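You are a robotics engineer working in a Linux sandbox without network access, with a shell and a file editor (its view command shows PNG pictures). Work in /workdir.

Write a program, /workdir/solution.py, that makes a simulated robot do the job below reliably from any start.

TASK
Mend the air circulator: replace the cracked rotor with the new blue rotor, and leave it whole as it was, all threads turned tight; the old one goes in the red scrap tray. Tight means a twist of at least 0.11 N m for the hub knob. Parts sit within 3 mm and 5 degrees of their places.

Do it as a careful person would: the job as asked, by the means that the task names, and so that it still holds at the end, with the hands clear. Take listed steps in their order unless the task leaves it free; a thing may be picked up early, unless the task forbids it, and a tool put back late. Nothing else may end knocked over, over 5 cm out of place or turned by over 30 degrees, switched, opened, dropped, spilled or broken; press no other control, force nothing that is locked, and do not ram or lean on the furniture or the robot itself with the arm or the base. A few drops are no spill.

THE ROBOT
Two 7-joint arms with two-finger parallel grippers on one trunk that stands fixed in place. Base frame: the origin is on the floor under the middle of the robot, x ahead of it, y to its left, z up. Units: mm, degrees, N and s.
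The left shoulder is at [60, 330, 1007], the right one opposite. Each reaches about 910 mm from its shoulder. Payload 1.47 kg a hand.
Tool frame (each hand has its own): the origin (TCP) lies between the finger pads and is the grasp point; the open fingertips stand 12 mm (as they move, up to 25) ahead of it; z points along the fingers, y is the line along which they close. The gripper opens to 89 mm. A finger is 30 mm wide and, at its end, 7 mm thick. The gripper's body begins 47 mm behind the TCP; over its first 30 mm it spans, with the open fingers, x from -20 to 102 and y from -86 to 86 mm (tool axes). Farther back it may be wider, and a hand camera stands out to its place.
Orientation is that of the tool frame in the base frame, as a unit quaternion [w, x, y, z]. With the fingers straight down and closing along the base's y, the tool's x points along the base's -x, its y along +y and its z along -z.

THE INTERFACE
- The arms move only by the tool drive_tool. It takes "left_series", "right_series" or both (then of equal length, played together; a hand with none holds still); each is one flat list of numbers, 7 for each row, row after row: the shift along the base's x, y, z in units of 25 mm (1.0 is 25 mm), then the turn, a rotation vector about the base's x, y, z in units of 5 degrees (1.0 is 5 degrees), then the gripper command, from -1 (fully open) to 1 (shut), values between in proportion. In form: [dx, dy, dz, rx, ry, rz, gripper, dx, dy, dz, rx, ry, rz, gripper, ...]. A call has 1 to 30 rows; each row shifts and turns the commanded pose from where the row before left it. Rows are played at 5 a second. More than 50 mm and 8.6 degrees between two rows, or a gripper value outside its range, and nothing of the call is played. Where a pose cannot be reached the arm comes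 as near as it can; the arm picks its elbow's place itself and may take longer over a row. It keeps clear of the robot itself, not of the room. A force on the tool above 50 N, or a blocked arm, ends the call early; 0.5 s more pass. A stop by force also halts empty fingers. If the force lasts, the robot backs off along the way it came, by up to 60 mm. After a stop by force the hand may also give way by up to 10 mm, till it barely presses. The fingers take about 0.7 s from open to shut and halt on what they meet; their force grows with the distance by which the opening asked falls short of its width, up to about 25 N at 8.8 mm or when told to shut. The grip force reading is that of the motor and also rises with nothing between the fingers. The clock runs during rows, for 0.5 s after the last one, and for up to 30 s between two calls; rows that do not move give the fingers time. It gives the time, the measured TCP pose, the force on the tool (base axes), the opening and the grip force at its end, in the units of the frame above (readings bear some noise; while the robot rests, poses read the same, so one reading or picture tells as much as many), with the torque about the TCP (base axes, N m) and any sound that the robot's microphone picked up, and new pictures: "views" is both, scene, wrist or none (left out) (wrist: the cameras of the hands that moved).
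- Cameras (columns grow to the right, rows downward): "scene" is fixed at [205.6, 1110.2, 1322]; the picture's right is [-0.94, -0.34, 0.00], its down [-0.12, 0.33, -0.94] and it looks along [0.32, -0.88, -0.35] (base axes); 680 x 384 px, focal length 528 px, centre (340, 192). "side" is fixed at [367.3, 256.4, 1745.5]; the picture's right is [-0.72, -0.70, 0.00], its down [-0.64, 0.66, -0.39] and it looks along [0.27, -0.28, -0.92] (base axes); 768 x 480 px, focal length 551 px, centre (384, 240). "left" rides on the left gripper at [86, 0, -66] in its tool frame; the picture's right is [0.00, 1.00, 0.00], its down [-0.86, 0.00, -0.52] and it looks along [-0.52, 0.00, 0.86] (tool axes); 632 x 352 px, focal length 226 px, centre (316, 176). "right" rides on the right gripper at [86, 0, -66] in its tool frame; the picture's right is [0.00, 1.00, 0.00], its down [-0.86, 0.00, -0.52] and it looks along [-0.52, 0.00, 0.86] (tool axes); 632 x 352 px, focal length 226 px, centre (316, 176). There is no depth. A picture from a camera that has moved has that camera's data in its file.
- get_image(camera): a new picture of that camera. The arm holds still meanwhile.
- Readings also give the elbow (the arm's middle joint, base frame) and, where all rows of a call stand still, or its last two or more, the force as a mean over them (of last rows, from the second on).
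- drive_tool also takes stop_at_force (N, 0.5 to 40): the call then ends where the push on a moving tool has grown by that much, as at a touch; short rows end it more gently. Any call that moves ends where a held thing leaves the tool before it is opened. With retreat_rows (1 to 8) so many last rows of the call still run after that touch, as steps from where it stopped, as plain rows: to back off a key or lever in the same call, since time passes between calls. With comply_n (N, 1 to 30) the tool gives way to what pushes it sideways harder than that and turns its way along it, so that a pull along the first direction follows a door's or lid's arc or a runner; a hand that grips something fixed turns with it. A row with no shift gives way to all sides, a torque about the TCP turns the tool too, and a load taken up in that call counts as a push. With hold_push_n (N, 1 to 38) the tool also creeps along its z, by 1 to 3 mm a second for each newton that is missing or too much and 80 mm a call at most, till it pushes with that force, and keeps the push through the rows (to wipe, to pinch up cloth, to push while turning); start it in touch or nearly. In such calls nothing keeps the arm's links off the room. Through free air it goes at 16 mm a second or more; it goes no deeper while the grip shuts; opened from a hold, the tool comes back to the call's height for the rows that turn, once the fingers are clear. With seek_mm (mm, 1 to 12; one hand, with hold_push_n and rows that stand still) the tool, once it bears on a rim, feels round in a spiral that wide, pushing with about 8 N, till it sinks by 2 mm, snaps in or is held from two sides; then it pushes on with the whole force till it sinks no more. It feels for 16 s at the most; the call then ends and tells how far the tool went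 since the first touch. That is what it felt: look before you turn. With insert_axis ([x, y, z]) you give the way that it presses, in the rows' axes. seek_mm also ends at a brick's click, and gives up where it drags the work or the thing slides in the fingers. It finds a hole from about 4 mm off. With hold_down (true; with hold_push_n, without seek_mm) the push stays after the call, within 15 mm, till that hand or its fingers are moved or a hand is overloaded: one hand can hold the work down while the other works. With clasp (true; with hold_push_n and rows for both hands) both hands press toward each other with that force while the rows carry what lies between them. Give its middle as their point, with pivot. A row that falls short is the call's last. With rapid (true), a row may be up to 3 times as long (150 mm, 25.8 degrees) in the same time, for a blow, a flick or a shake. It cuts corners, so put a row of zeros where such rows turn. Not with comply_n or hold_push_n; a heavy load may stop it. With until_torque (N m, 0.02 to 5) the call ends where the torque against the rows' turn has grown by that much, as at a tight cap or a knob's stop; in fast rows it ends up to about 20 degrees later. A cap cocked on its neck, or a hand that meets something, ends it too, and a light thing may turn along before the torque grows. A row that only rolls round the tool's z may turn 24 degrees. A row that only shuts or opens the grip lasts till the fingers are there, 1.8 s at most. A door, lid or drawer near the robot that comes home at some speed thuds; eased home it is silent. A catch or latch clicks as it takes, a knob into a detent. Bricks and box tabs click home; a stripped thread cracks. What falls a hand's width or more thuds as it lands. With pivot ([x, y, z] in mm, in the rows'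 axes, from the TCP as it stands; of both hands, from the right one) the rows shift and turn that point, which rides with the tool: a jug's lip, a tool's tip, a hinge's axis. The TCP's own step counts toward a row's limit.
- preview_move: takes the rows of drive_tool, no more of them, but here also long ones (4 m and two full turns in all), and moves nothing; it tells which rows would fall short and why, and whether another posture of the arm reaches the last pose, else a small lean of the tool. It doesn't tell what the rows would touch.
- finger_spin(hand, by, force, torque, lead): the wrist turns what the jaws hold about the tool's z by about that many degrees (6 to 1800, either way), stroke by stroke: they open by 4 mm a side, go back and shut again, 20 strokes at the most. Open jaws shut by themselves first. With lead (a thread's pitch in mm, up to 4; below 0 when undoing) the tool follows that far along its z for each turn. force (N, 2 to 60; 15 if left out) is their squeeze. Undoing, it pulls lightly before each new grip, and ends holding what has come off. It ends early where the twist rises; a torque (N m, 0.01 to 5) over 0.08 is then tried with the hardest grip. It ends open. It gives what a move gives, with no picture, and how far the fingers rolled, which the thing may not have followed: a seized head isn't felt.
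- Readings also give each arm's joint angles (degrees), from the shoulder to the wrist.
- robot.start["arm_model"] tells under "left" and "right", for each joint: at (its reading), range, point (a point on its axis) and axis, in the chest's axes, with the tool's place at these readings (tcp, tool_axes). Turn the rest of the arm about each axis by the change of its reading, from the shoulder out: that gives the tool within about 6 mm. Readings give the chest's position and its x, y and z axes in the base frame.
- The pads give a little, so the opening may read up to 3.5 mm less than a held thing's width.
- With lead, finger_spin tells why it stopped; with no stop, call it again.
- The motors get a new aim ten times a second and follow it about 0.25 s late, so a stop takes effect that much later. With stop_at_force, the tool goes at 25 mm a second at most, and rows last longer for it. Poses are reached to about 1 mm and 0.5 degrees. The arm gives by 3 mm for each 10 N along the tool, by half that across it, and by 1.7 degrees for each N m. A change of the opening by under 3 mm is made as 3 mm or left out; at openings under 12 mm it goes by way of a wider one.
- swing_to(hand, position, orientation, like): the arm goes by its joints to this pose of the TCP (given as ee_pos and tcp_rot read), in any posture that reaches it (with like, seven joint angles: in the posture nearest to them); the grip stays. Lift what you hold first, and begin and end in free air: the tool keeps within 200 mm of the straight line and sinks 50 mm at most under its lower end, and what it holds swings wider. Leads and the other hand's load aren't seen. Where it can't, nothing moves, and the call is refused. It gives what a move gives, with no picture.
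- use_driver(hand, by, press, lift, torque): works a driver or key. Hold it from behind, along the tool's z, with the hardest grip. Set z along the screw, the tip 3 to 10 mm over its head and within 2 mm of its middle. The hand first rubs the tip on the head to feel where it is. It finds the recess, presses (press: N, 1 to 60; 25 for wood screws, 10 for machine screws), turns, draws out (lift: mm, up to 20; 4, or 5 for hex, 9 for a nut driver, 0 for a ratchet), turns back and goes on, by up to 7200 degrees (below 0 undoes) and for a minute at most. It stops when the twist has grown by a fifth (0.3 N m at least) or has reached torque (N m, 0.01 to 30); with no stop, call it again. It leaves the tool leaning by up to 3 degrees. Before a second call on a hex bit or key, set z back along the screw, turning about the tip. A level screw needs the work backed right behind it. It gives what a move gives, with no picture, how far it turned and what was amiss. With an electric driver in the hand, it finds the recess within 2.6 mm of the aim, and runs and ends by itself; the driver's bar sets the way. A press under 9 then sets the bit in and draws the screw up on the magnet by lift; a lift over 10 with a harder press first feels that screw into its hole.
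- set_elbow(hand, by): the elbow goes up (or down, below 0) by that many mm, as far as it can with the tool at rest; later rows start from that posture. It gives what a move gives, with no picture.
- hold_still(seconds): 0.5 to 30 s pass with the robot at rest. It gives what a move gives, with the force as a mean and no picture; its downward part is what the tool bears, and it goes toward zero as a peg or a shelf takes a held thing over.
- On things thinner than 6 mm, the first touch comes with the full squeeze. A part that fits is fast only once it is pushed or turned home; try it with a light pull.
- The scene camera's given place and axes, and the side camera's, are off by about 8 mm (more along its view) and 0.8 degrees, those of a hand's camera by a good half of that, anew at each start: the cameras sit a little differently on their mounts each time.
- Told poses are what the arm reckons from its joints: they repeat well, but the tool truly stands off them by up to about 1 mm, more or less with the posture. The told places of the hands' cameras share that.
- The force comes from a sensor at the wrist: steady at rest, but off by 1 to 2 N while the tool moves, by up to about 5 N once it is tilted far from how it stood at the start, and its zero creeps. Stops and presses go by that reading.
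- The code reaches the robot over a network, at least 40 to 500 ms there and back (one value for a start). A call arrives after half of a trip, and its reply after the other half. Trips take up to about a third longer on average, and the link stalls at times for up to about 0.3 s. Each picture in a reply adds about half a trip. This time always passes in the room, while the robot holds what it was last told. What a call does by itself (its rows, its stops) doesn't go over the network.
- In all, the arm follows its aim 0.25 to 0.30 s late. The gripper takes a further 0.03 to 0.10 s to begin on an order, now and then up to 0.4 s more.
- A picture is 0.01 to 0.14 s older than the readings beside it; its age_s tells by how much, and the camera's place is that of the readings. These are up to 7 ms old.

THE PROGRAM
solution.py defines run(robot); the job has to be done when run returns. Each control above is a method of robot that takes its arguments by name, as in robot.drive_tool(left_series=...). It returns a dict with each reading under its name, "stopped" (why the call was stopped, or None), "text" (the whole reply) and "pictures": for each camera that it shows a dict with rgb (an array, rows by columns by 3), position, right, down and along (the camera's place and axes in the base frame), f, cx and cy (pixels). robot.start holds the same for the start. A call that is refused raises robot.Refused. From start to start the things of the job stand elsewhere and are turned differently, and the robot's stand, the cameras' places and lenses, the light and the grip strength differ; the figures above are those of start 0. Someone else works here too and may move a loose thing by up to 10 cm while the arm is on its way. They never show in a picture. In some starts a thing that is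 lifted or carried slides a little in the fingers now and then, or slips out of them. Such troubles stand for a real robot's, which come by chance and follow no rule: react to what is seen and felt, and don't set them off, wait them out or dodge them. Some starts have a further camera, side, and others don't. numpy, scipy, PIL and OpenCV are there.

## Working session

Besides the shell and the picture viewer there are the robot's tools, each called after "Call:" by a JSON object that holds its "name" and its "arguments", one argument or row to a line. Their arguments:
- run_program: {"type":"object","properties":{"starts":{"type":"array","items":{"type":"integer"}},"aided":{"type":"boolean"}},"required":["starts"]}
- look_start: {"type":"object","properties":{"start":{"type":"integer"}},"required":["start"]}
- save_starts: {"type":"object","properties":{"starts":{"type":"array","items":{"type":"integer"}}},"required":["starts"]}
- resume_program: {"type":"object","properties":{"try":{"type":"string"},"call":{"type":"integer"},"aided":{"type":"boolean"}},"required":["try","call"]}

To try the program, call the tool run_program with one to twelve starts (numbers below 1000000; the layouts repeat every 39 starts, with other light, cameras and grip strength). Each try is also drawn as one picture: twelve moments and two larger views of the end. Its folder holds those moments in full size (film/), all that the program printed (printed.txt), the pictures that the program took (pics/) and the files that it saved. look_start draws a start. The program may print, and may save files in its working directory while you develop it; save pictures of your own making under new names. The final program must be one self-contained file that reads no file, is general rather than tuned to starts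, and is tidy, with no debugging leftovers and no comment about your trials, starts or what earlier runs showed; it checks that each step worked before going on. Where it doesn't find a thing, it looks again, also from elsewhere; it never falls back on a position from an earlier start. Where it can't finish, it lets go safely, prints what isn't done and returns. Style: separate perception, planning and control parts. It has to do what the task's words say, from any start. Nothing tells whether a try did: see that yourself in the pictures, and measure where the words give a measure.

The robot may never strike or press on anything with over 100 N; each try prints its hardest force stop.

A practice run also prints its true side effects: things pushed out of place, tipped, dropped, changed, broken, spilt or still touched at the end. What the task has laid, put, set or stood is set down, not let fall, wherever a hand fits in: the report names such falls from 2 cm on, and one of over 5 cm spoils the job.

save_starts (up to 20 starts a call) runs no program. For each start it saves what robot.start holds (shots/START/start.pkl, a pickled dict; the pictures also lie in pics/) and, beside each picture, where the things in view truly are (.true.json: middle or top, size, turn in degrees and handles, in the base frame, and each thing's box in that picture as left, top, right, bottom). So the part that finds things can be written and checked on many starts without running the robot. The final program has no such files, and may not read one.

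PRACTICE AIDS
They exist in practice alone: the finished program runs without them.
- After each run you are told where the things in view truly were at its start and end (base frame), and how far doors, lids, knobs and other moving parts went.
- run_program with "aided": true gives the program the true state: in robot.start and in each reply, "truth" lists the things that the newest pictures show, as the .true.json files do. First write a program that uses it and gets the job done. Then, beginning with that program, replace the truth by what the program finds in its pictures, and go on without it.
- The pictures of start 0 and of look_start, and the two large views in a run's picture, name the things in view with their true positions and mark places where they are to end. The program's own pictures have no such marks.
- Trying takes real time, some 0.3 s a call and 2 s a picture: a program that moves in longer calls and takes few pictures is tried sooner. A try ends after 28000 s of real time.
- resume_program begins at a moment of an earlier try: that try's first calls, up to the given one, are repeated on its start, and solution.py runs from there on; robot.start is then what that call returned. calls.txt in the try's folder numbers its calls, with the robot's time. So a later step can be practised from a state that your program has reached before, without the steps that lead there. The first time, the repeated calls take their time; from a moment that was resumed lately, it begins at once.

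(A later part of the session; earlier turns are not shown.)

```bash
cd /workdir; cat dev/src/a_base.py; cat dev/src/e_skill.py
```

```text
"""Mend the air circulator: swap its cracked rotor for the new blue one.

The pegs are parked in the wooden sockets, guard and knob on the job board. The
cracked rotor goes to the scrap tray, and everything is put together again.
All places come from the pictures of the hand cameras.

Parts of this file: dimensions, geometry, perception, planning, control, the job.
Units are mm, degrees, N and s; places are in the robot's base frame.
"""
import itertools
from collections import namedtuple

import cv2
import numpy as np
from scipy import ndimage
from scipy.optimize import least_squares, linear_sum_assignment
from scipy.spatial import cKDTree
from scipy.spatial.transform import Rotation

# ======================================================================================
# Dimensions of the parts. Heights on the circulator count from the top of the board.
# ======================================================================================

BOARD_HALF = (165.0, 430.0)
TRAY_HALF, TRAY_FLOOR, TRAY_HEIGHT = 90.0, 4.0, 32.0
SOCKET_RADIUS, SOCKET_HEIGHT, SOCKET_SPACING = 11.0, 15.0, 50.0
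PEG_RADIUS, PEG_HEAD, PEG_SHANK, SHANK_RADIUS, PEG_CATCH = 9.3, 18.0, 14.5, 2.6, 4.0
KNOB_RADIUS, KNOB_HEIGHT, THREAD_PITCH = 13.5, 22.0, 1.5
HUB_RADIUS, HUB_HEIGHT, BORE_RADIUS, ROTOR_RADIUS = 21.0, 30.0, 4.1, 72.0
RIM_RADIUS, RIM_WIDTH, RIM_HEIGHT = 90.0, 8.5, 5.5
LUG_CIRCLE, LUG_RADIUS = 104.0, 12.0
BOSS_RADIUS, BOSS_FOOT, GUARD_HEIGHT = 22.9, 40.8, 55.8
ROTOR_SEAT, GUARD_SEAT, PEG_SEAT = 90.0, 108.0, 113.5
KNOB_SEAT, THREAD_START, SHAFT_TOP = 120.0, 129.0, 131.0

# How a part is held: its width between the pads, the opening to come with, and how high
# over its foot the fingertips go. `period` is the turn after which it looks the same.
Part = namedtuple("Part", "radius height width opening tips period")
PARTS = {"guard": Part(LUG_CIRCLE + LUG_RADIUS, GUARD_HEIGHT, 46.0, 62.0, 45.0, 120),
         "rotor": Part(ROTOR_RADIUS, HUB_HEIGHT, 41.5, 58.0, 21.0, 90),
         "knob": Part(KNOB_RADIUS, KNOB_HEIGHT, 27.3, 44.0, 5.0, None),
         "peg": Part(PEG_RADIUS, PEG_HEAD, 18.9, 31.0, 4.5, None)}
PEGS = ("first peg", "second peg", "third peg")
LARGE = ("guard", "old rotor", "new rotor")


def kind_of(name):
    return name.split()[-1]


class Trouble(Exception):
    """A step did not work out; it may be tried again."""


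class Slipped(Trouble):
    """The held thing has left the fingers."""


# ======================================================================================
# Geometry
# ======================================================================================

ORIGIN, UP = np.zeros(3), np.array([0.0, 0.0, 1.0])


def vec(*numbers):
    return np.array(numbers, float)


def norm(v):
    return np.linalg.norm(v, axis=-1)


def bearing(angle):
    """The level unit vector at this angle from the base's x."""
    return vec(np.cos(np.radians(angle)), np.sin(np.radians(angle)), 0.0)


def angle_of(v):
    return float(np.degrees(np.arctan2(v[1], v[0])))


def wrap(angle, about=0.0, period=360.0):
    return about + (angle - about + period / 2) % period - period / 2


def rotation(vector):
    return Rotation.from_rotvec(np.radians(vector)).as_matrix()


def rotation_vector(matrix):
    return np.degrees(Rotation.from_matrix(matrix).as_rotvec())


def turned(angle):
    return rotation(angle * UP)


def ring(centre, radius, count):
    a = np.arange(count) * 2 * np.pi / count
    return centre + radius * np.stack([np.cos(a), np.sin(a), 0 * a], axis=1)


class Frame(namedtuple("Frame", "p axes")):
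    """A place with its axes. That of a part lies in the middle of its foot, z up."""

    @property
    def yaw(self):
        return angle_of(self.axes[:2, 0] + self.axes[:2, 1] @ [[0, -1], [1, 0]])

    @property
    def tilt(self):
        return float(np.degrees(np.arccos(np.clip(self.axes[2, 2], -1, 1))))

    def point(self, local):
        return self.p + np.asarray(local, float) @ self.axes.T

    def local(self, point):
        return (np.asarray(point, float) - self.p) @ self.axes

    def carry(self, local):
        """The frame that stands at `local` in this one."""
        return Frame(self.point(local.p), self.axes @ local.axes)

    def relate(self, other):
        """Where `other` stands in this frame."""
        return Frame(self.local(other.p), self.axes.T @ other.axes)

    def nudged(self, change, about=None):
        """Shifted by change[:3] and turned by change[3:], along and about the axes of the
        frame `about`, or else the base's axes at its own origin."""
        about = about or Frame(self.p, np.eye(3))
        return about.carry(Frame(change[:3], rotation(change[3:]))).carry(about.relate(self))


def upright(p, yaw=0.0):
    return Frame(np.asarray(p, float), turned(yaw))


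class Pose(namedtuple("Pose", "p heading pitch")):
    """A tool pose with a level closing line. The camera stands out toward `heading`,
    and the fingers lean that way by `pitch`."""

    @classmethod
    def nearest(cls, frame):
        heading = angle_of(frame.axes[:, 1]) + 90
        z = frame.axes[:, 2]
        return cls(frame.p, heading, angle_of([-z[2], z @ bearing(heading)]))

    @property
    def axes(self):
        ahead, pitch = bearing(self.heading), np.radians(self.pitch)
        x = np.cos(pitch) * ahead + np.sin(pitch) * UP
        z = np.sin(pitch) * ahead - np.cos(pitch) * UP
        return np.stack([x, vec(ahead[1], -ahead[0], 0), z], axis=1)

    @property
    def frame(self):
        return Frame(self.p, self.axes)

    def shifted(self, by):
        return self._replace(p=self.p + by)

    def raised(self, by):
        return self.shifted(by * UP)

    def backed(self, by):
        return self.shifted(-by * self.axes[:, 2])

    def at_height(self, z):
        return self.raised(z - self.p[2])

    def toward(self, other, share):
        return Pose(*(a + (b - a) * share for a, b in zip(self, other)))


def tipped(p, heading, tilt):
    """The frame of a part that is tipped by `tilt`, its foot toward `heading`."""
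    return Frame(p, Pose(p, heading, tilt).axes * [1, -1, -1])


def lying(name, point, heading):
    """The frame of a part that lies on its side on the board at `point`."""
    return tipped(point + PARTS[kind_of(name)].radius * UP, heading, 90.0)


def overturned(frame, height):
    """The frame that a piece of this height would have in the same place the other way up."""
    return Frame(frame.point(height * UP), frame.axes * [1, -1, -1])


def recounted(name, frame, yaw):
    """The frame of a part that looks just the same, with its turn counted nearest to `yaw`."""
    return frame.carry(upright(ORIGIN, wrap(frame.yaw, yaw, PARTS[kind_of(name)].period or 1) - frame.yaw))


def foot_heading(frame):
    return angle_of(-frame.axes[:, 2])


LUGS = [LUG_CIRCLE * bearing(120 * k) for k in range(3)]
OPEN, CAMERA_AT, CAMERA_LEAN = 89.0, vec(86, 0, -66), 31.0
CORNERS = np.array(list(itertools.product((False, True), repeat=3)))


def fingertip(opening):
    """How far the fingertips stand ahead of the TCP."""
    return float(np.sqrt(55.0 ** 2 - (opening / 2 - 9.0) ** 2) - 30.0)


def hand_boxes(opening):
    """The hand as boxes in tool axes: low corners, high corners, and the gap each wants.
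    The fingers and their links come first."""
    half, tip = opening / 2, fingertip(opening)
    boxes = []
    for wide, outer, back, front, gap in ((15, half + 7, tip - 8, tip, 1.2),
                                          (15, half + 14, tip - 42, tip - 8, 1.2),
                                          (13, half + 22, -47, tip - 42, 4),
                                          (13, half + 36, -47, tip - 51, 4),
                                          (8, 53 + 0.84 * half, -80, tip - 62, 5)):
        boxes.append((-wide, half, back, wide, outer, front, gap))
        boxes.append((-wide, -outer, back, wide, -half, front, gap))
    boxes += [(-23, -52, -80, 31, 52, -47, 7), (-37, -52, -300, 37, 52, -80, 8),
              (-56, -19, -122, -30, 19, -77, 7), (37, -10, -130, 80, 10, -85, 8),
              (75, -22, -100, 103, 22, -62, 8), (75, -22, -100, 112, 22, -76, 8)]
    boxes = np.array(boxes, float)
    return boxes[:, :3], boxes[:, 3:6], boxes[:, 6]


def box_corners(low, high):
    return np.where(CORNERS, high[:, None], low[:, None])


# ======================================================================================
# Control: finding, taking and putting things
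# ======================================================================================

SURVEY = [("right", Pose(vec(430, -250, 1130), 0, 35)), ("left", Pose(vec(380, 380, 1130), 0, 35)),
          ("right", Pose(vec(430, -50, 1130), 0, 35))]
SURVEY_SHIFTS = (vec(0, 0, 0), vec(-60, -70, 0), vec(50, 40, -30))
LIGHT_PUSH = 8.0   # N that seat a loose part


def best_of(fits, share=0.33):
    """The frame of the best sound fit; or None."""
    fits = [found for found in fits if sound(found, share)]
    return max(fits, key=weight).frame if fits else None


class Hands:
    """Both arms at the bench. One works at a time, the other waits out of its way."""

    def __init__(self, robot):
        self.arms = {side: Arm(robot, side) for side in SHOULDERS}
        self.bench = None
        self.survey_shifts = itertools.cycle(SURVEY_SHIFTS)

    # ---------------------------------------------------------------- getting started

    def survey(self):
        """Find the board and what stands on it. Gives the side of the arm that is to work at
        the circulator; its camera is calibrated."""
        far_views = self.look_from_afar()
        bench, guard = self.bench, self.bench.frames()["guard"]
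        sides = [side for side in ("right", "left")   # sockets and free room are on the right
                 if plan_carry(bench.room("guard"), "guard", guard, guard, [side]).side]
        if not sides:
            raise Trouble("the circulator is out of reach")
        arm = self.use(sides[0])
        own = [view for view in far_views if view.camera is arm.camera]
        near = self.views_round(arm, bench.fan.point(SHAFT_TOP * UP), 230)
        if not near:
            raise Trouble("the camera cannot get round the circulator")
        others = own + self.place_sockets(arm, near + own)
        self.calibrate_at_fan(arm, near, others, 15)
        bench.board = bench.on_board(fit(own[-1], PIECES["board"], bench.board, 15).frame)
        for name in ("new rotor", "tray"):
            frames = (best_of(found for view in views for found in find_loose(view, name, bench.board, 0))
                      for views in (own, far_views))
            frame = next(filter(None, frames), None)
            if frame:
                bench.loose[name] = bench.on_board(frame)
            else:
                bench.astray.add(name)
        self.feel_board(arm)
        self.calibrate_at_fan(arm, near, others, 0.1)
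        return arm.side

    def look_from_afar(self):
        """Place board and circulator roughly, from high up. Gives the pictures."""
        shift, views = next(self.survey_shifts), []
        for side, pose in SURVEY:
            self.arms[side].swing(pose.shifted(shift))
            views.append(self.arms[side].look())
        board = find_board(views)
        if not board:
            raise Trouble("the job board is not in sight")
        for view in views:
            view.balance(board)
        board = fit(views[-1], PIECES["board"], board, 15, vec(20, 20, 20, 0.02, 0.02, 5)).frame
        bench = Bench(board, None)
        bench.fan = best_of((found for view in views for found in find_fan(view, bench.fitted, board, 0)), 0.2)
        if not bench.fan:
            raise Trouble("the circulator is not in sight")
        self.bench = bench
        return views

    def views_round(self, arm, target, distance):
        """Pictures of a point from all round; none, if the arm cannot get enough of them."""
        room, views = self.bench.room(), []
        for pose in poses_round(arm.side, room, target, distance):
            self.use(arm.side).travel(room, pose, opening=OPEN)
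            views.append(arm.look())
        return views

    def place_sockets(self, arm, views):
        """Find the peg sockets. Gives the further pictures that this took."""
        bench, further = self.bench, []
        row = find_sockets(views, bench.board)
        if not row:   # the circulator may hide them: look from the board's near edge
            edge = bench.board.point((30 - BOARD_HALF[0], bench.board.local(bench.fan.p)[1], 0))
            further = self.views_round(arm, edge, 300)
            row = find_sockets(views + further, bench.board)
        if row:
            bench.put_sockets(row)
        return further

    def calibrate_at_fan(self, arm, near, others, height_spread):
        """Calibrate a camera on the circulator and the sockets, and so place these exactly."""
        bench = self.bench
        things = [(fan_pieces(bench.fitted), bench.on_board(bench.fan))]
        if "middle socket" in bench.loose:
            things.append((PIECES["sockets"], bench.loose["middle socket"]))
        sightings = [(view, index) for index in range(len(things)) for view in near + others]
        frames, shares = calibrate(arm.camera, sightings, things, height_spread)
        if np.median(shares[:len(near)]) < 0.35:
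            raise Trouble("the pictures of the circulator do not agree")
        arm.camera.calibrated, bench.fan = True, frames[0]
        bench.level(bench.fan.p[2])
        for row in frames[1:]:
            bench.put_sockets(row)

    def feel_board(self, arm):
        """Correct the height of the board by a light touch of the fingertips."""
        bench, room, opening = self.bench, self.bench.room(), PARTS["knob"].opening
        spot = plan_spot(room, "knob", bench.fan, [arm.side], [0])
        if not spot:
            return
        way = way_to_grip(arm.side, room, "knob", spot, 0)
        arm.travel(room, way.high, way.aside, way.free, opening=opening)
        arm.way, touching = way, way.grip.at_height(spot.p[2] + fingertip(opening))
        if arm.lower(touching.raised(-6), 2.0):
            arm.press(3, rest=5)
            off = arm.frame.p[2] - touching.p[2]
            bench.level(spot.p[2] + off * (abs(off) < 4))
        arm.back_out()

    def calibrate_near(self, arm, point):
        """Calibrate the second camera, once, on a large thing that stands properly and in the
        open, as near as can be to this point."""
        if arm.camera.calibrated:
            return
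        bench, frames = self.bench, self.bench.frames()
        in_the_open = bench.loose if "guard" in bench.fitted else frames
        names = [name for name in LARGE if name in in_the_open and name not in bench.awry]
        for name in sorted(names, key=lambda name: norm(frames[name].p - point)) + ["motor"]:
            pieces = fan_pieces(bench.fitted) if name == "motor" else pieces_of(name)
            views = self.views_round(arm, frames[name].point((SHAFT_TOP if name == "motor" else 25) * UP), 190)
< truncated lines 369-417 >
....loose:
            bench.loose[name] = seen
        return seen

    def see_held(self, arm):
        """Look how the load sits in the hand. Gives the picture, with the load left out."""
        view = arm.look()
        found = fit_held(view, arm.load, arm.held)
        if sound(found, 0.33 if arm.load in LARGE else 0.5):
            arm.held = view.tool.relate(found.frame)
        view.cover(view.tool.carry(arm.held).point(SHELLS[kind_of(arm.load)]))
        return view

    def lookouts(self, near, first_distance=260):
        """Pictures from above `near`, then over the whole board and from all round."""
        board = self.bench.board
        targets = [(near, first_distance, 0, 28)]
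        targets += [(board.point((0, y, 0)), 380, 0, 30) for y in (-260, 0, 260)]
        targets += [(target, 280, turn, 0) for target in (near, self.bench.fan.p) for turn in (80, -80, 150, -150)]
        for target, distance, turn, pitch in targets:
            sides = sorted(self.arms, key=lambda side: norm(target - SHOULDERS[side])
                           + 250 * (not self.arms[side].camera.calibrated))
            for side in sides:
                room = self.bench.room()
                pose = None if self.arms[side].load else view_pose(side, room, target, distance, turn, pitch)
                if pose:
                    arm = self.use(side)
                    arm.travel(room, pose, opening=OPEN)
                    yield arm.look()
                    break

    def scan_board(self, name):
        """Look for a thing that should stand where it was, or else on the board."""
        bench = self.bench
        last = bench.frames().get(name, bench.board)
        for view in self.lookouts(last.p):
            if name == "motor":
                frame = best_of(find_fan(view, bench.fitted, bench.board, last.yaw))
                bench.fan = bench.on_board(frame or bench.fan)
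            elif name in bench.fitted:
                frame = best_of([fit(view, pieces_of(name), last)])
            else:
                frame = best_of(found for found in find_loose(view, name, bench.board, last.yaw)
                                if bench.vacant(name, found.frame.point(core_of(name))))
                if frame:
                    bench.loose[name] = bench.on_board(frame)
            if frame:
                return True
        return False

    def recognise(self, views, name, place):
        """Where the pictures show a part that may lie any way round `place`; or None."""
        bench = self.bench
        seats = bench.empty(bench.sockets() + bench.lugs(), but=name) if name in PEGS else []
        seated = best_of((fit_in_all(views, PIECES["peg"][:1], seat, WELL_KNOWN) for seat in seats), 0.5)
        return seated or best_of(find_fallen(views, name, place, lambda points: bench.vacant(name, points)),
                                 0.38 if name in LARGE else 0.5)

    def track_down(self, name):
        """Look from all round for a part that may lie any way, also on top of others."""
        bench = self.bench
        last = bench.frames().get(name, bench.fan)
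        places = [bench.on_board(last).p, bench.fan.p] + [bench.board.point((0, y, 0)) for y in (-280, 0, 280)]
        for place in places:
            sides = [side for side, arm in self.arms.items() if arm.camera.calibrated and not arm.load]
            views = sides and self.views_round(self.arms[nearest_side(sides, place)], place + 50 * UP, 260)
            frame = views and self.recognise(views, name, place)
            if frame:
                bench.settle(name, recounted(name, frame, last.yaw))
                return True
        return False

    def search(self, name):
        """Look for a thing that has gone astray: standing on the board, or lying any way."""
        searches = [self.scan_board] * (name not in PEGS) + [self.track_down] * (kind_of(name) in PARTS)
        if not any(search(name) for search in (reversed(searches) if name in self.bench.awry else searches)):
            raise Trouble(f"the {name} is nowhere to be seen")
        self.bench.astray.remove(name)

    def lose(self, arm, name):
        """Note that a part has fallen. Till it is found, the hands keep clear of the highest
        place on which it can have landed."""
        bench, frame = self.bench, arm.frame.carry(arm.held)
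        bench.remove(name)
        bench.loose[name] = upright(vec(*frame.p[:2], min(frame.p[2], bench.fan.p[2] + SHAFT_TOP)), frame.yaw)
        bench.astray.add(name)
        bench.awry.add(name)
        arm.load = None

    def note_losses(self):
        for arm in self.arms.values():
            if arm.load and arm.width < arm.span / 2:
                self.lose(arm, arm.load)

    def recover(self):
        """After a trouble: note what a hand has lost, and take the hands out of the work."""
        self.note_losses()
        for arm in self.arms.values():
            if not arm.load and arm.opening == 0:
                arm.open(max(arm.width + 12, 30))
            arm.back_out()

    # ---------------------------------------------------------------- taking

    def carrier(self, name):
        return next((arm for arm in self.arms.values() if arm.load == name), None)

    def grasp(self, arm, name, way):
        """Come down this way, look once more, and shut the fingers on a part."""
        if not way.grip:
            raise Trouble(f"the {arm.side} hand cannot get at the {name}")
        part, room, planned = PARTS[kind_of(name)], self.bench.room(), self.bench.frames()[name]
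        over = least_rise(name, planned)
        arm.travel(room, way.high, way.aside, opening=part.opening)
        arm.way = way
        if arm.drive([way.free, way.grip.raised(over)], pace=5.0, stop_at_force=8):
            self.bench.astray.add(name)
            raise Trouble(f"something is in the way of the hand at the {name}")
        seen = self.see(arm.look(), name, 8)
        arm.way = way = way.shifted(seen.p - planned.p)
        arm.move(way.grip.raised(over))
        if arm.drive([way.grip], pace=4.0, stop_at_force=5):
            self.bench.astray.add(name)
            raise Trouble(f"the fingers have come down on something at the {name}")
        before = arm.frame
        arm.shut()
        if name in PEGS and 1.2 < arm.width - part.width < 8:   # the fingers have its seat, too
            arm.open(part.opening)
            arm.move(arm.pose.raised(2.5))
            arm.shut()
        by_rim = name == "guard" and seen.tilt > 90
        if abs(arm.width - (RIM_WIDTH if by_rim else part.width)) > 3:
            self.bench.astray.add(name)
            raise Trouble(f"the fingers have not got the {name}")
        held = before.relate(seen)
        off_middle = 0.0 if by_rim else held.point(part.height / 2 * UP)[1]
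        arm.held = held._replace(p=held.p - vec(0, off_middle, 0))

    def lift(self, arm, name):
        """Draw the gripped part straight up till it is free."""
        start, stuck = arm.pose, False
        try:
            free = start.raised(max(arm.way.free.p[2] - start.p[2], 8))
            stuck = arm.drive([free], pace=5.0, stop_at_force=16)
        finally:
            if not stuck:
                self.bench.remove(name)
                arm.load, arm.source = name, arm.way
        if stuck:
            arm.lower(start)
            raise Trouble(f"the {name} does not come free")

    def pick_up(self, name, side, plan, *options):
        """Take up a part by the way that the planner `plan` gives."""
        arm = self.use(side)
        self.calibrate_near(arm, self.bench.frames()[name].p)
        self.grasp(arm, name, plan(side, self.bench.room(name), name, self.bench.frames()[name], *options))
        self.lift(arm, name)
        return arm

    def take(self, name, side, pitch):
        """Take up a part so that, with the part upright, the hand has this pitch."""
        if self.bench.frames()[name].tilt > 45:
            return self.pick_up(name, side, way_to_raise)
        return self.pick_up(name, side, way_to_grip, pitch)

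    def turn_over(self, giver):
        """Pass a large part that is held upside down to the other hand, which takes it by its
        top. Gives that arm."""
        name, part = giver.load, PARTS[kind_of(giver.load)]
        taker, = (arm for arm in self.arms.values() if arm is not giver)
        self.calibrate_near(taker, PARKING[taker.side].p)
        room, showing = self.bench.room(), showing_pose(giver.side, giver.held)
        self.use(giver.side).travel(room, showing._replace(pitch=10), showing)
        frame = giver.frame.carry(giver.held)
        taker.travel(room, facing_grip(name, frame).backed(200), opening=part.opening)
        try:
            for back, reach in ((90, 25), (60, 12), (25, 5)):
                taker.move(facing_grip(name, frame).backed(back))
                frame = best_of([fit_shown(taker.look(), name, frame, reach)])
                if not frame:
                    raise Trouble(f"the {name} does not show in the {giver.side} hand")
            taker.move(facing_grip(name, frame).backed(20))
            if not taker.drive([facing_grip(name, frame)], pace=4.0, stop_at_force=4):
                taker.shut()
            if abs(taker.width - part.width) > 3:
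                raise Trouble(f"the {taker.side} hand has not got the {name}")
            taker.load, taker.held, taker.source, giver.load = name, taker.frame.relate(frame), None, None
        finally:
            empty = taker if giver.load else giver
            empty.open(part.opening)
            empty.move(empty.pose.backed(200))
        self.use(taker.side).move(taker.pose._replace(pitch=0))
        taker.held = taker.frame.relate(recounted(name, taker.frame.carry(taker.held), self.bench.fan.yaw))
        return taker

    # ---------------------------------------------------------------- putting

    def arrive(self, arm, way):
        """Bring the load down this way, as far as `aside`."""
        if not way.grip:
            raise Trouble(f"the {arm.side} hand cannot get the {arm.load} to its place")
        self.use(arm.side).travel(self.bench.room(), way.high, way.aside)
        arm.way = way

    def let_go(self, arm, name, place, fitted=False):
        """Open the hand on a part that is at `place`, or fitted at that seat."""
        (self.bench.fitted if fitted else self.bench.loose)[name] = place
        arm.load = None
        arm.open(PARTS[kind_of(name)].opening)
        arm.move(arm.pose.raised(26))

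    def set_down(self, arm, spot):
        """Stand the load on the board or in the tray."""
        bench, name = self.bench, arm.load
        way = way_to_put(arm.side, bench.room(), name, arm.held, spot, 360 if name == "guard" else None)
        self.arrive(arm, way)
        yaw = way.grip.frame.carry(arm.held).yaw
        view = self.see_held(arm)
        if spot.p[2] > bench.board.p[2] + TRAY_FLOOR / 2:
            self.see(view, "tray", 12)
            spot = bench.tray_floor()
        spot = upright(spot.p, yaw)
        pose = self.hover(arm, spot)
        if not arm.lower(pose.raised(-8), 3.0) or arm.pose.p[2] > pose.p[2] + 8:
            bench.astray |= {"knob", *LARGE} & set(bench.loose)
            raise Trouble(f"the {name} does not come to stand")
        self.let_go(arm, name, spot)
        self.see(arm.look(), name)

    def lay_down(self, arm, bed):
        """Lay the load on its side, and look where it has come to rest."""
        name = arm.load
        way = way_to_lay(arm.side, self.bench.room(), name, arm.held, bed)
        self.arrive(arm, way)
        arm.move(way.free)
        if not arm.lower(way.grip.raised(-8), 3.0):
            raise Trouble(f"the {name} does not come down on the board")
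        self.bench.astray.add(name)
        self.bench.awry.add(name)
        self.let_go(arm, name, bed)
        self.search(name)

    def put_back(self):
        """Leave each load where it was taken from."""
        for arm in self.arms.values():
            if arm.load and arm.source:
                self.arrive(arm, arm.source)
                arm.move(arm.source.free)
                arm.lower(arm.source.grip, 3.0)
                self.let_go(arm, arm.load, arm.frame.carry(arm.held))

    def hover(self, arm, target):
        """Bring the load straight over `target`. Gives the pose that has it there."""
        pose = holding(arm.held, target)
        arm.way = way = arm.way.shifted(pose.p - arm.way.grip.p)
        arm.move(pose.shifted(way.free.p - way.grip.p))
        return pose

    def line_up(self, arm, seat, period):
        """Bring the load over a seat on the circulator. Gives the pose that seats it."""
        bench, name = self.bench, arm.load
        way = way_to_put(arm.side, bench.room(), name, arm.held, bench.fan.carry(seat), period)
        self.arrive(arm, way)
        turn = way.grip.frame.carry(arm.held).yaw - bench.fan.yaw
        view = self.see_held(arm)
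        if name != "guard":   # the guard hides the motor
            self.see(view, "motor")
        return self.hover(arm, upright(bench.fan.carry(seat).p, bench.fan.yaw + turn))

    def insert(self, arm, pose, entry):
        """Feed the load into or onto its seat, which it meets `entry` mm above `pose`.
        Gives how many mm short of it the load is left."""
        def short():
            return arm.frame.p[2] - pose.p[2]

        arm.move(pose.raised(min(entry + 5, arm.pose.p[2] - pose.p[2])), within=1.0)
        if arm.drive([pose.raised(-4)], pace=2.0, stop_at_force=4) and short() > 1:
            if short() < entry - 2:
                arm.press(LIGHT_PUSH, comply_n=2)
            if short() > entry / 2:
                arm.press(LIGHT_PUSH, seek_mm=4)
                if 1 < short() < entry - 2:
                    arm.press(LIGHT_PUSH, comply_n=2)
        return short()

    def put_on_shaft(self, arm):
        name, seat = arm.load, SEATS["rotor"]
        pose = self.line_up(arm, seat, 90)
        if self.insert(arm, pose, SHAFT_TOP - ROTOR_SEAT) > 8:
            raise Trouble(f"the {name} does not go down the shaft")
        yaw = self.bench.fan.relate(pose.frame.carry(arm.held)).yaw
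        self.let_go(arm, name, upright(seat.p, yaw), fitted=True)
        self.see(arm.look(), name)

    def stand_in_socket(self, arm, socket):
        name, room = arm.load, self.bench.room()
        way = way_to_put(arm.side, room, name, arm.held, socket, None)
        self.arrive(arm, way)
        yaw = way.grip.frame.carry(arm.held).yaw
        found = fit(self.see_held(arm), PIECES["socket"], upright(socket.p - SOCKET_HEIGHT * UP), 4, WELL_KNOWN)
        socket = upright(vec(*(found.frame if sound(found, 0.5) else socket).p[:2], socket.p[2]), yaw)
        if self.insert(arm, self.hover(arm, socket), PEG_SHANK) > 6:
            raise Trouble(f"the {name} does not go into the socket")
        self.let_go(arm, name, upright(vec(*arm.frame.carry(arm.held).p[:2], socket.p[2]), yaw))
```

```bash
cd /workdir; sed -n 115,175p dev/src/e_skill.py; cat dev/src/f_job.py
```

```text
        spot = plan_spot(room, "knob", bench.fan, [arm.side], [0])
        if not spot:
            return
        way = way_to_grip(arm.side, room, "knob", spot, 0)
        arm.travel(room, way.high, way.aside, way.free, opening=opening)
        arm.way, touching = way, way.grip.at_height(spot.p[2] + fingertip(opening))
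        if arm.lower(touching.raised(-6), 2.0):
            arm.press(3, rest=5)
            off = arm.frame.p[2] - touching.p[2]
            bench.level(spot.p[2] + off * (abs(off) < 4))
        arm.back_out()

    def calibrate_near(self, arm, point):
        """Calibrate the second camera, once, on a large thing that stands properly and in the
        open, as near as can be to this point."""
        if arm.camera.calibrated:
            return
        bench, frames = self.bench, self.bench.frames()
        in_the_open = bench.loose if "guard" in bench.fitted else frames
        names = [name for name in LARGE if name in in_the_open and name not in bench.awry]
        for name in sorted(names, key=lambda name: norm(frames[name].p - point)) + ["motor"]:
            pieces = fan_pieces(bench.fitted) if name == "motor" else pieces_of(name)
            views = self.views_round(arm, frames[name].point((SHAFT_TOP if name == "motor" else 25) * UP), 190)
            if views:
                break
        else:
            raise Trouble(f"the {arm.side} camera has nothing to be calibrated on")
        (frame,), shares = calibrate(arm.camera, [(view, 0) for view in views], [(pieces, frames[name])], 0.3)
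        if np.median(shares) < 0.35:
            arm.camera.mount = np.zeros(6)
            bench.astray.add(name)
            raise Trouble(f"the pictures of the {name} do not agree")
        arm.camera.calibrated = True
        if name in bench.loose:
            bench.loose[name] = frame

    def use(self, side):
        """The arm on this side, with the other one parked."""
        self.park(but=side)
        return self.arms[side]

    def park(self, but=None):
        for side, arm in self.arms.items():
            if side != but and norm(arm.pose.p - PARKING[side].p) > 20:
                arm.travel(self.bench.room(), PARKING[side])

    # ---------------------------------------------------------------- seeing

    def see(self, view, name, reach=5.0):
        """Correct where a thing is from a picture; it has to be about where it was."""
        bench = self.bench
        if name in bench.fitted or name == "motor":
            found = fit(view, fan_pieces(bench.fitted), bench.fan, reach)
            if sound(found, 0.4):   # from close by, the guard's wires hide too much of it
                bench.fan = bench.on_board(found.frame)
            elif not sound(found, 0.15):
                bench.astray.add("motor")
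                raise Trouble("the circulator is not where it was")
            if name in ("motor", "guard") + PEGS:
                return bench.frames()[name]
            reach = 2.5


# ======================================================================================
# The job
# ======================================================================================

TRIES = 8
TIGHT = 0.24     # N m for the hub knob: about twice the least that counts as tight
PEG_PUSHES = (20.0, 23.0, 26.0)   # N that snap a peg home; more would tip the circulator


class Job:
    """The steps of the repair. Each goes on from wherever a trouble has left things."""

    def __init__(self, robot):
        self.hands = Hands(robot)
        self.lead = None   # the side of the arm that works at the circulator
        self.kept = {}     # the spots that are kept free for old rotor and guard

    @property
    def bench(self):
        return self.hands.bench

    def steps(self):
        return [("find the things", self.find_things),
                ("take out the pegs", self.take_out_pegs),
                ("take off the guard", self.take_off_guard),
                ("unscrew the knob", self.unscrew_knob),
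                ("take off the old rotor", self.take_off_rotor),
                ("fit the new rotor", self.fit_rotor),
                ("screw the knob tight", self.screw_knob),
                ("fit the guard", self.fit_guard),
                ("press the pegs home", self.fit_pegs),
                ("put the old rotor in the scrap tray", self.scrap_rotor)]

    def attempt(self, title, step):
        """Try a step till it works. After every second failure a load is put down, so that
        it is taken and seen afresh."""
        for failures in range(TRIES):
            try:
                if failures and self.lead:
                    self.hands.recover()
                    if failures % 2 == 0:
                        self.stow_loads()
                if self.lead:
                    self.restore_order()
                step()
                return True
            except Trouble as trouble:
                print(f"{title}: {trouble}")
        return False

    def restore_order(self):
        """Find what has gone astray, and put down properly what lies awry. A part may need
        several moves for that."""
        for name in sorted(self.bench.astray):
            self.hands.search(name)
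        for name in sorted(self.bench.awry) * 3:
            if name in self.bench.awry:
                self.rescue(name)
        if self.bench.awry:
            raise Trouble(f"the {min(self.bench.awry)} still lies awry")

    def rescue(self, name):
        """Take up a part that lies awry, best with the arm that needs it next, and stow it."""
        self.stow_loads()
        bench = self.bench
        room, frame = bench.room(name), bench.frames()[name]
        next_user = nearest_side(SHOULDERS, bench.tray_floor().p) if name == "old rotor" else self.lead
        passed_on = name in LARGE and frame.tilt > 90
        costs = {side: way_to_rescue(side, room, name, frame).cost + 2 * ((side == next_user) == passed_on)
                 for side in SHOULDERS}
        side = min(costs, key=costs.get)
        if costs[side] < np.inf:
            self.stow(self.hands.pick_up(name, side, way_to_rescue))
        elif name == "old rotor" and bench.in_tray(name):
            bench.awry.remove(name)
        else:
            bench.astray.add(name)
            raise Trouble(f"no hand can get at the {name} as it lies")

    def finish(self):
        """Put down what the hands still hold, and take them clear of the work."""
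        hands = self.hands
        for step in (hands.recover, self.stow_loads, hands.put_back, hands.park) if self.lead else ():
            for _ in range(3):
                try:
                    step()
                    break
                except Trouble as trouble:
                    print(f"clear the hands: {trouble}")
                    hands.note_losses()

    # ---------------------------------------------------------------- where parts wait

    def find_things(self):
        self.lead = self.hands.survey()

    def keep_spots(self):
        """Keep room for the large parts before the small ones are put down."""
        bench = self.bench
        if self.way_to_tray().cost > 0.7:
            self.kept["old rotor"] = plan_spot(bench.room(), "old rotor", bench.fan, SHOULDERS)
        self.kept["guard"] = self.spot_for("guard", [[self.lead]])

    def rooms(self, name):
        """The room for a part that is to wait: first with the kept spots left free."""
        kept = [(other, spot) for other, spot in self.kept.items()
                if spot and other != name and other in self.bench.fitted]
        return [self.bench.room(name, kept[first:]) for first in range(len(kept) + 1)]

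    def spot_for(self, name, choices, movers=None):
        """A spot to which one of the `movers` can bring a part, and from which all the arms
        of one of the `choices` can take it; or None."""
        arm = self.hands.carrier(name)
        frame = arm.frame.carry(arm.held) if arm else self.bench.frames()[name]
        free = self.bench.room(name)

        def getting_there(spot):
            if arm:
                return way_to_put(arm.side, free, name, arm.held, spot, 360 if name == "guard" else None).cost
            return plan_carry(free, name, frame, spot, movers, all_pitches(name)).cost if movers else 0.0

        spots = (plan_spot(room, name, self.bench.on_board(frame), sides, pitches_for(name), getting_there)
                 for sides in choices for room in self.rooms(name))
        return next(filter(None, spots), None)

    def set_aside(self, name, choices, movers):
        spot = self.spot_for(name, choices, movers)
        if not spot:
            raise Trouble(f"there is no room for the {name}")
        self.hands.set_down(self.take_for(name, spot, movers, all_pitches(name)), spot)

    def lay_aside(self, arm):
        beds = (plan_bed(room, arm.load, arm.held, arm.pose.p, self.lead) for room in self.rooms(arm.load))
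        bed = next(filter(None, beds), None)
        if not bed:
            raise Trouble(f"there is no room to lay the {arm.load}")
        self.hands.lay_down(arm, bed)

    def stow(self, arm):
        """Stand the load on the board, or lay it there if it cannot stand. The old rotor goes
        into the tray if it can, and back onto the shaft if there is no room for it."""
        bench, name = self.bench, arm.load
        if name in LARGE and arm.held.tilt < 90:   # its top points along the fingers
            arm = self.hands.turn_over(arm)
        if name in PEGS or not -40 < holding(arm.held, upright(ORIGIN)).pitch < 60:
            self.lay_aside(arm)
        elif name != "old rotor":
            self.set_aside(name, [[self.lead], [arm.side]], [arm.side])
        elif way_to_put(arm.side, bench.room(), name, arm.held, bench.tray_floor(), None).grip:
            self.hands.set_down(arm, bench.tray_floor())
        elif bench.fitted or self.spot_for(name, [[arm.side]]):
            self.set_aside(name, [SHOULDERS, [arm.side]], [arm.side])
        else:
            self.hands.put_on_shaft(arm)

    def stow_loads(self):
        for arm in self.hands.arms.values():
            if arm.load:
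                self.stow(arm)

    def take_for(self, name, target, sides, pitches=PITCHES):
        """The arm that holds a part, after taking it up so that it can go to `target`."""
        arm = self.hands.carrier(name)
        if arm:
            return arm
        carry = plan_carry(self.bench.room(name), name, self.bench.frames()[name], target, sides, pitches)
        if not carry.side:
            raise Trouble(f"no arm can bring the {name} to its place")
        return self.hands.take(name, carry.side, carry.pitch)

    def fetch(self, name, target, sides):
        """Like take_for; a part that these arms cannot get is handed over on the board."""
        pitches = pitches_for(name)
        if not self.hands.carrier(name):
            carry = plan_carry(self.bench.room(name), name, self.bench.frames()[name], target, sides, pitches)
            if carry.cost > DETOUR:
                self.set_aside(name, [[nearest_side(sides, target.p)]], SHOULDERS)
        return self.take_for(name, target, sides, pitches)

    def way_to_tray(self):
        """How the old rotor goes from where it is into the tray, with nothing over it."""
        frames = self.bench.frames()
        room = Room(self.bench.board, [(name, frame) for name, frame in frames.items()
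                                       if name != "old rotor" and name not in self.bench.fitted])
        return plan_carry(room, "old rotor", frames["old rotor"], self.bench.tray_floor(), SHOULDERS)

    # ---------------------------------------------------------------- taking apart

    def take_costs(self, peg):
        """What it costs to take a peg, for each grip there is to choose from. A peg that
        lies, or is in the hand already, leaves no choice."""
        if self.hands.carrier(peg):
            return vec(0)
        room, frame = self.bench.room(peg), self.bench.frames()[peg]
        if frame.tilt > 45:
            return vec(way_to_raise(self.lead, room, peg, frame).cost)
        return peg_costs(self.lead, room, peg, frame)

    def put_costs(self, peg, seat):
        """What it costs to put a peg into a seat, for the same grips."""
        room, arm, frame = self.bench.room(peg), self.hands.carrier(peg), self.bench.frames().get(peg)
        if not arm and frame.tilt < 45:
            return peg_costs(self.lead, room, peg, seat)
        held = arm.held if arm else raising_grip(peg, frame).frame.relate(frame)
        return vec(way_to_put(self.lead, room, peg, held, seat, None).cost)

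    def take_peg(self, peg, costs):
        """The arm that holds a peg, after taking it up with the pitch that costs least."""
        return self.hands.carrier(peg) or self.hands.take(peg, self.lead, PEG_PITCHES[costs.argmin()])

    def take_out_pegs(self):
        """Each to the socket that suits it; where none does, flat onto the board."""
        bench, hands = self.bench, self.hands
        if not self.kept:
            self.keep_spots()
        while pegs := [peg for peg in PEGS if peg not in bench.loose]:
            pegs = [peg for peg in pegs if hands.carrier(peg)] or pegs
            sockets = bench.empty(bench.sockets())
            sources = [self.take_costs(peg) for peg in pegs]
            targets = [self.put_costs(pegs[0], socket) for socket in sockets]
            pairs = match_pegs(sources, targets)
            if pairs:
                source, target = pairs[0]
                arm = self.take_peg(pegs[source], sources[source] + targets[target])
                hands.stand_in_socket(arm, sockets[target])
            else:
                self.lay_aside(self.take_peg(pegs[0], sources[0] + abs(PEG_PITCHES + 30) / 30))

    def take_off_guard(self):
        if "guard" not in self.bench.loose:
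            self.set_aside("guard", [[self.lead]], [self.lead])

    def grip_knob(self):
        arm, bench = self.hands.use(self.lead), self.bench
        self.hands.grasp(arm, "knob", way_to_grip(arm.side, bench.room("knob"), "knob", bench.frames()["knob"], 0))
        return arm

    def spin_knob(self, arm, by, ending, **options):
        """Turn the knob till the spinning ends in this way. Tells whether it did."""
        bench = self.bench
        for _ in range(4):
            stopped, turn = arm.spin(by, **options)
            if arm.width < PARTS["knob"].width / 2:
                self.hands.lose(arm, "knob")
                raise Slipped("the knob has left the fingers")
            height = bench.fitted["knob"].p[2] - THREAD_PITCH * turn / 360
            bench.fitted["knob"] = upright(np.clip(height, KNOB_SEAT, THREAD_START) * UP)
            if ending in stopped:
                return True
        return False

    def spin_off_knob(self, arm):
        if not self.spin_knob(arm, -1800, "come off"):
            raise Trouble("the knob does not come off its thread")
        self.hands.lift(arm, "knob")

    def unscrew_knob(self):
        if "knob" in self.bench.fitted:
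            self.spin_off_knob(self.grip_knob())
        if "knob" not in self.bench.loose:
            self.set_aside("knob", [[self.lead]], [self.lead])

    def take_off_rotor(self):
        """Straight into the tray where an arm can do that well, else onto the board."""
        name, floor = "old rotor", self.bench.tray_floor()
        self.stow_loads()
        if name in self.bench.loose:
            return
        cost = self.way_to_tray().cost
        if cost < 0.7 or cost < np.inf and not self.spot_for(name, [SHOULDERS], [self.lead]):
            self.hands.set_down(self.take_for(name, floor, SHOULDERS), floor)
        else:
            self.set_aside(name, [SHOULDERS, [self.lead]], [self.lead])

    # ---------------------------------------------------------------- putting together

    def fit_rotor(self):
        if "new rotor" not in self.bench.fitted:
            self.hands.put_on_shaft(self.fetch("new rotor", self.bench.fan.carry(SEATS["rotor"]), [self.lead]))

    def start_knob(self):
        """Set the knob on the shaft and turn it, lightly pressed, till its thread has taken."""
        start = upright(THREAD_START * UP)
        arm = self.fetch("knob", self.bench.fan.carry(start), [self.lead])
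        if self.hands.insert(arm, self.hands.line_up(arm, start, None), SHAFT_TOP - THREAD_START) > 5:
            raise Trouble("the knob does not go onto the shaft")
        arm.press(4, arm.pose._replace(heading=arm.pose.heading - 110), rest=2, comply_n=2)
        if not arm.tug():
            raise Trouble("the knob does not take its thread")
        arm.load, self.bench.fitted["knob"] = None, start
        return arm

    def screw_knob(self):
        bench = self.bench
        arm = self.grip_knob() if "knob" in bench.fitted else self.start_knob()
        tight = self.spin_knob(arm, 1800, "rose to the torque", torque=TIGHT)
        if not tight or bench.fitted["knob"].p[2] > KNOB_SEAT + 2.5:
            self.spin_off_knob(arm)
            self.stow_loads()
            raise Trouble("the knob does not run down its thread")
        bench.fitted["knob"] = SEATS["knob"]
        arm.open(PARTS["knob"].opening)

    def fit_guard(self):
        bench, hands, seat = self.bench, self.hands, SEATS["guard"]
        if "guard" in bench.fitted:
            return
        if not hands.carrier("guard"):
            hands.see(next(hands.lookouts(bench.fan.carry(seat).p, 200)), "motor")
        arm = self.fetch("guard", bench.fan.carry(seat), [self.lead])
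        if hands.insert(arm, hands.line_up(arm, seat, 360), 4.6) > 2:
            raise Trouble("the guard does not sit down on the motor")
        hands.let_go(arm, "guard", seat, fitted=True)
        hands.see(arm.look(), "guard")

    def fit_pegs(self):
        """Each into the lug that it came from. Detours go first: they need empty lugs."""
        bench, hands = self.bench, self.hands
        for _ in range(4 * len(PEGS)):
            self.restore_order()
            pegs = [peg for peg in PEGS if peg not in bench.fitted or peg in bench.slack]
            if not pegs:
                return
            pegs = list(filter(hands.carrier, pegs)) or sorted(bench.slack) or pegs
            if pegs[0] in bench.slack and norm(bench.fitted[pegs[0]].p - LUG_SEATS[pegs[0]].p) < 2 * PEG_CATCH:
                self.press_peg_again(pegs[0])
                continue
            route = min(map(self.route_for, pegs),
                        key=lambda route: (route.cost == np.inf, route.direct, route.cost))
            if route.cost == np.inf:
                self.lay_anew(route.peg)
            elif route.seat.p[2] < bench.fan.p[2] + PEG_SEAT / 2:
                hands.stand_in_socket(self.take_peg(route.peg, route.grips), route.seat)
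            else:
                self.fit_peg(self.take_peg(route.peg, route.grips), bench.fan.relate(route.seat), route.direct)
        raise Trouble("the pegs do not get to their lugs")

    def route_for(self, peg):
        """How a peg gets to its lug: directly, or by way of a socket or another lug, where
        it is taken anew with a grip that suits its own lug better."""
        bench, room = self.bench, self.bench.room(peg)
        lug, source = bench.fan.carry(LUG_SEATS[peg]), self.take_costs(peg)
        grips = source + self.put_costs(peg, lug)
        routes = [Route(grips.min(), peg, grips, lug, True)]
        if grips.min() >= DETOUR and source.min() < np.inf:
            final = peg_costs(self.lead, room, peg, lug)
            for seat in bench.empty(bench.sockets() + bench.lugs()):
                grips = source + self.put_costs(peg, seat)
                onward = peg_costs(self.lead, room, peg, seat) + final
                routes.append(Route(grips.min() + onward.min(), peg, grips, seat, False))
        return min(routes, key=lambda route: route.cost)

    def lay_anew(self, peg):
        """Lay a peg that has no route where the hand can raise it."""
        arm, frame = self.hands.carrier(peg), self.bench.frames().get(peg)
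        if not arm:
            if frame.tilt < 45 or self.take_costs(peg).min() < np.inf:
                raise Trouble(f"the {peg} cannot be brought to its lug")
            arm = self.hands.pick_up(peg, self.lead, way_to_rescue)
        self.lay_aside(arm)

    def fit_peg(self, arm, seat, home):
        """Put the held peg into a lug. Unless it snaps home, it is left there slack."""
        peg, hands = arm.load, self.hands
        pose = hands.line_up(arm, seat, None)
        arm.heard = ""
        if hands.insert(arm, pose, PEG_SHANK - 1) < PEG_SHANK - 3 and home:
            arm.press_home(PEG_PUSHES[:2])
        if "snap" not in arm.heard:
            if arm.frame.p[2] > pose.p[2] + PEG_CATCH + 4:
                raise Trouble(f"the {peg} does not go into the lug")
            self.bench.slack.add(peg)
            seat = seat.carry(upright(PEG_CATCH * UP))
        hands.let_go(arm, peg, seat, fitted=True)

    def press_peg_again(self, peg):
        bench, hands = self.bench, self.hands
        arm, frame = hands.use(self.lead), bench.frames()[peg]
        pitch = PEG_PITCHES[self.take_costs(peg).argmin()]
        hands.grasp(arm, peg, way_to_grip(arm.side, bench.room(peg), peg, frame, pitch))
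        arm.heard = ""
        arm.press_home(PEG_PUSHES)
        if "snap" not in arm.heard:
            hands.lift(arm, peg)
            raise Trouble(f"the {peg} does not snap home")
        bench.slack.remove(peg)
        hands.let_go(arm, peg, LUG_SEATS[peg], fitted=True)

    def scrap_rotor(self):
        name, floor = "old rotor", self.bench.tray_floor()
        if not self.bench.in_tray(name):
            self.hands.set_down(self.fetch(name, floor, SHOULDERS), floor)


def run(robot):
    job = Job(robot)
    steps = job.steps()
    while steps and job.attempt(*steps[0]):
        steps.pop(0)
    job.finish()
    print("Not done: " + "; ".join(title for title, _ in steps) if steps else "The circulator is mended.")
```

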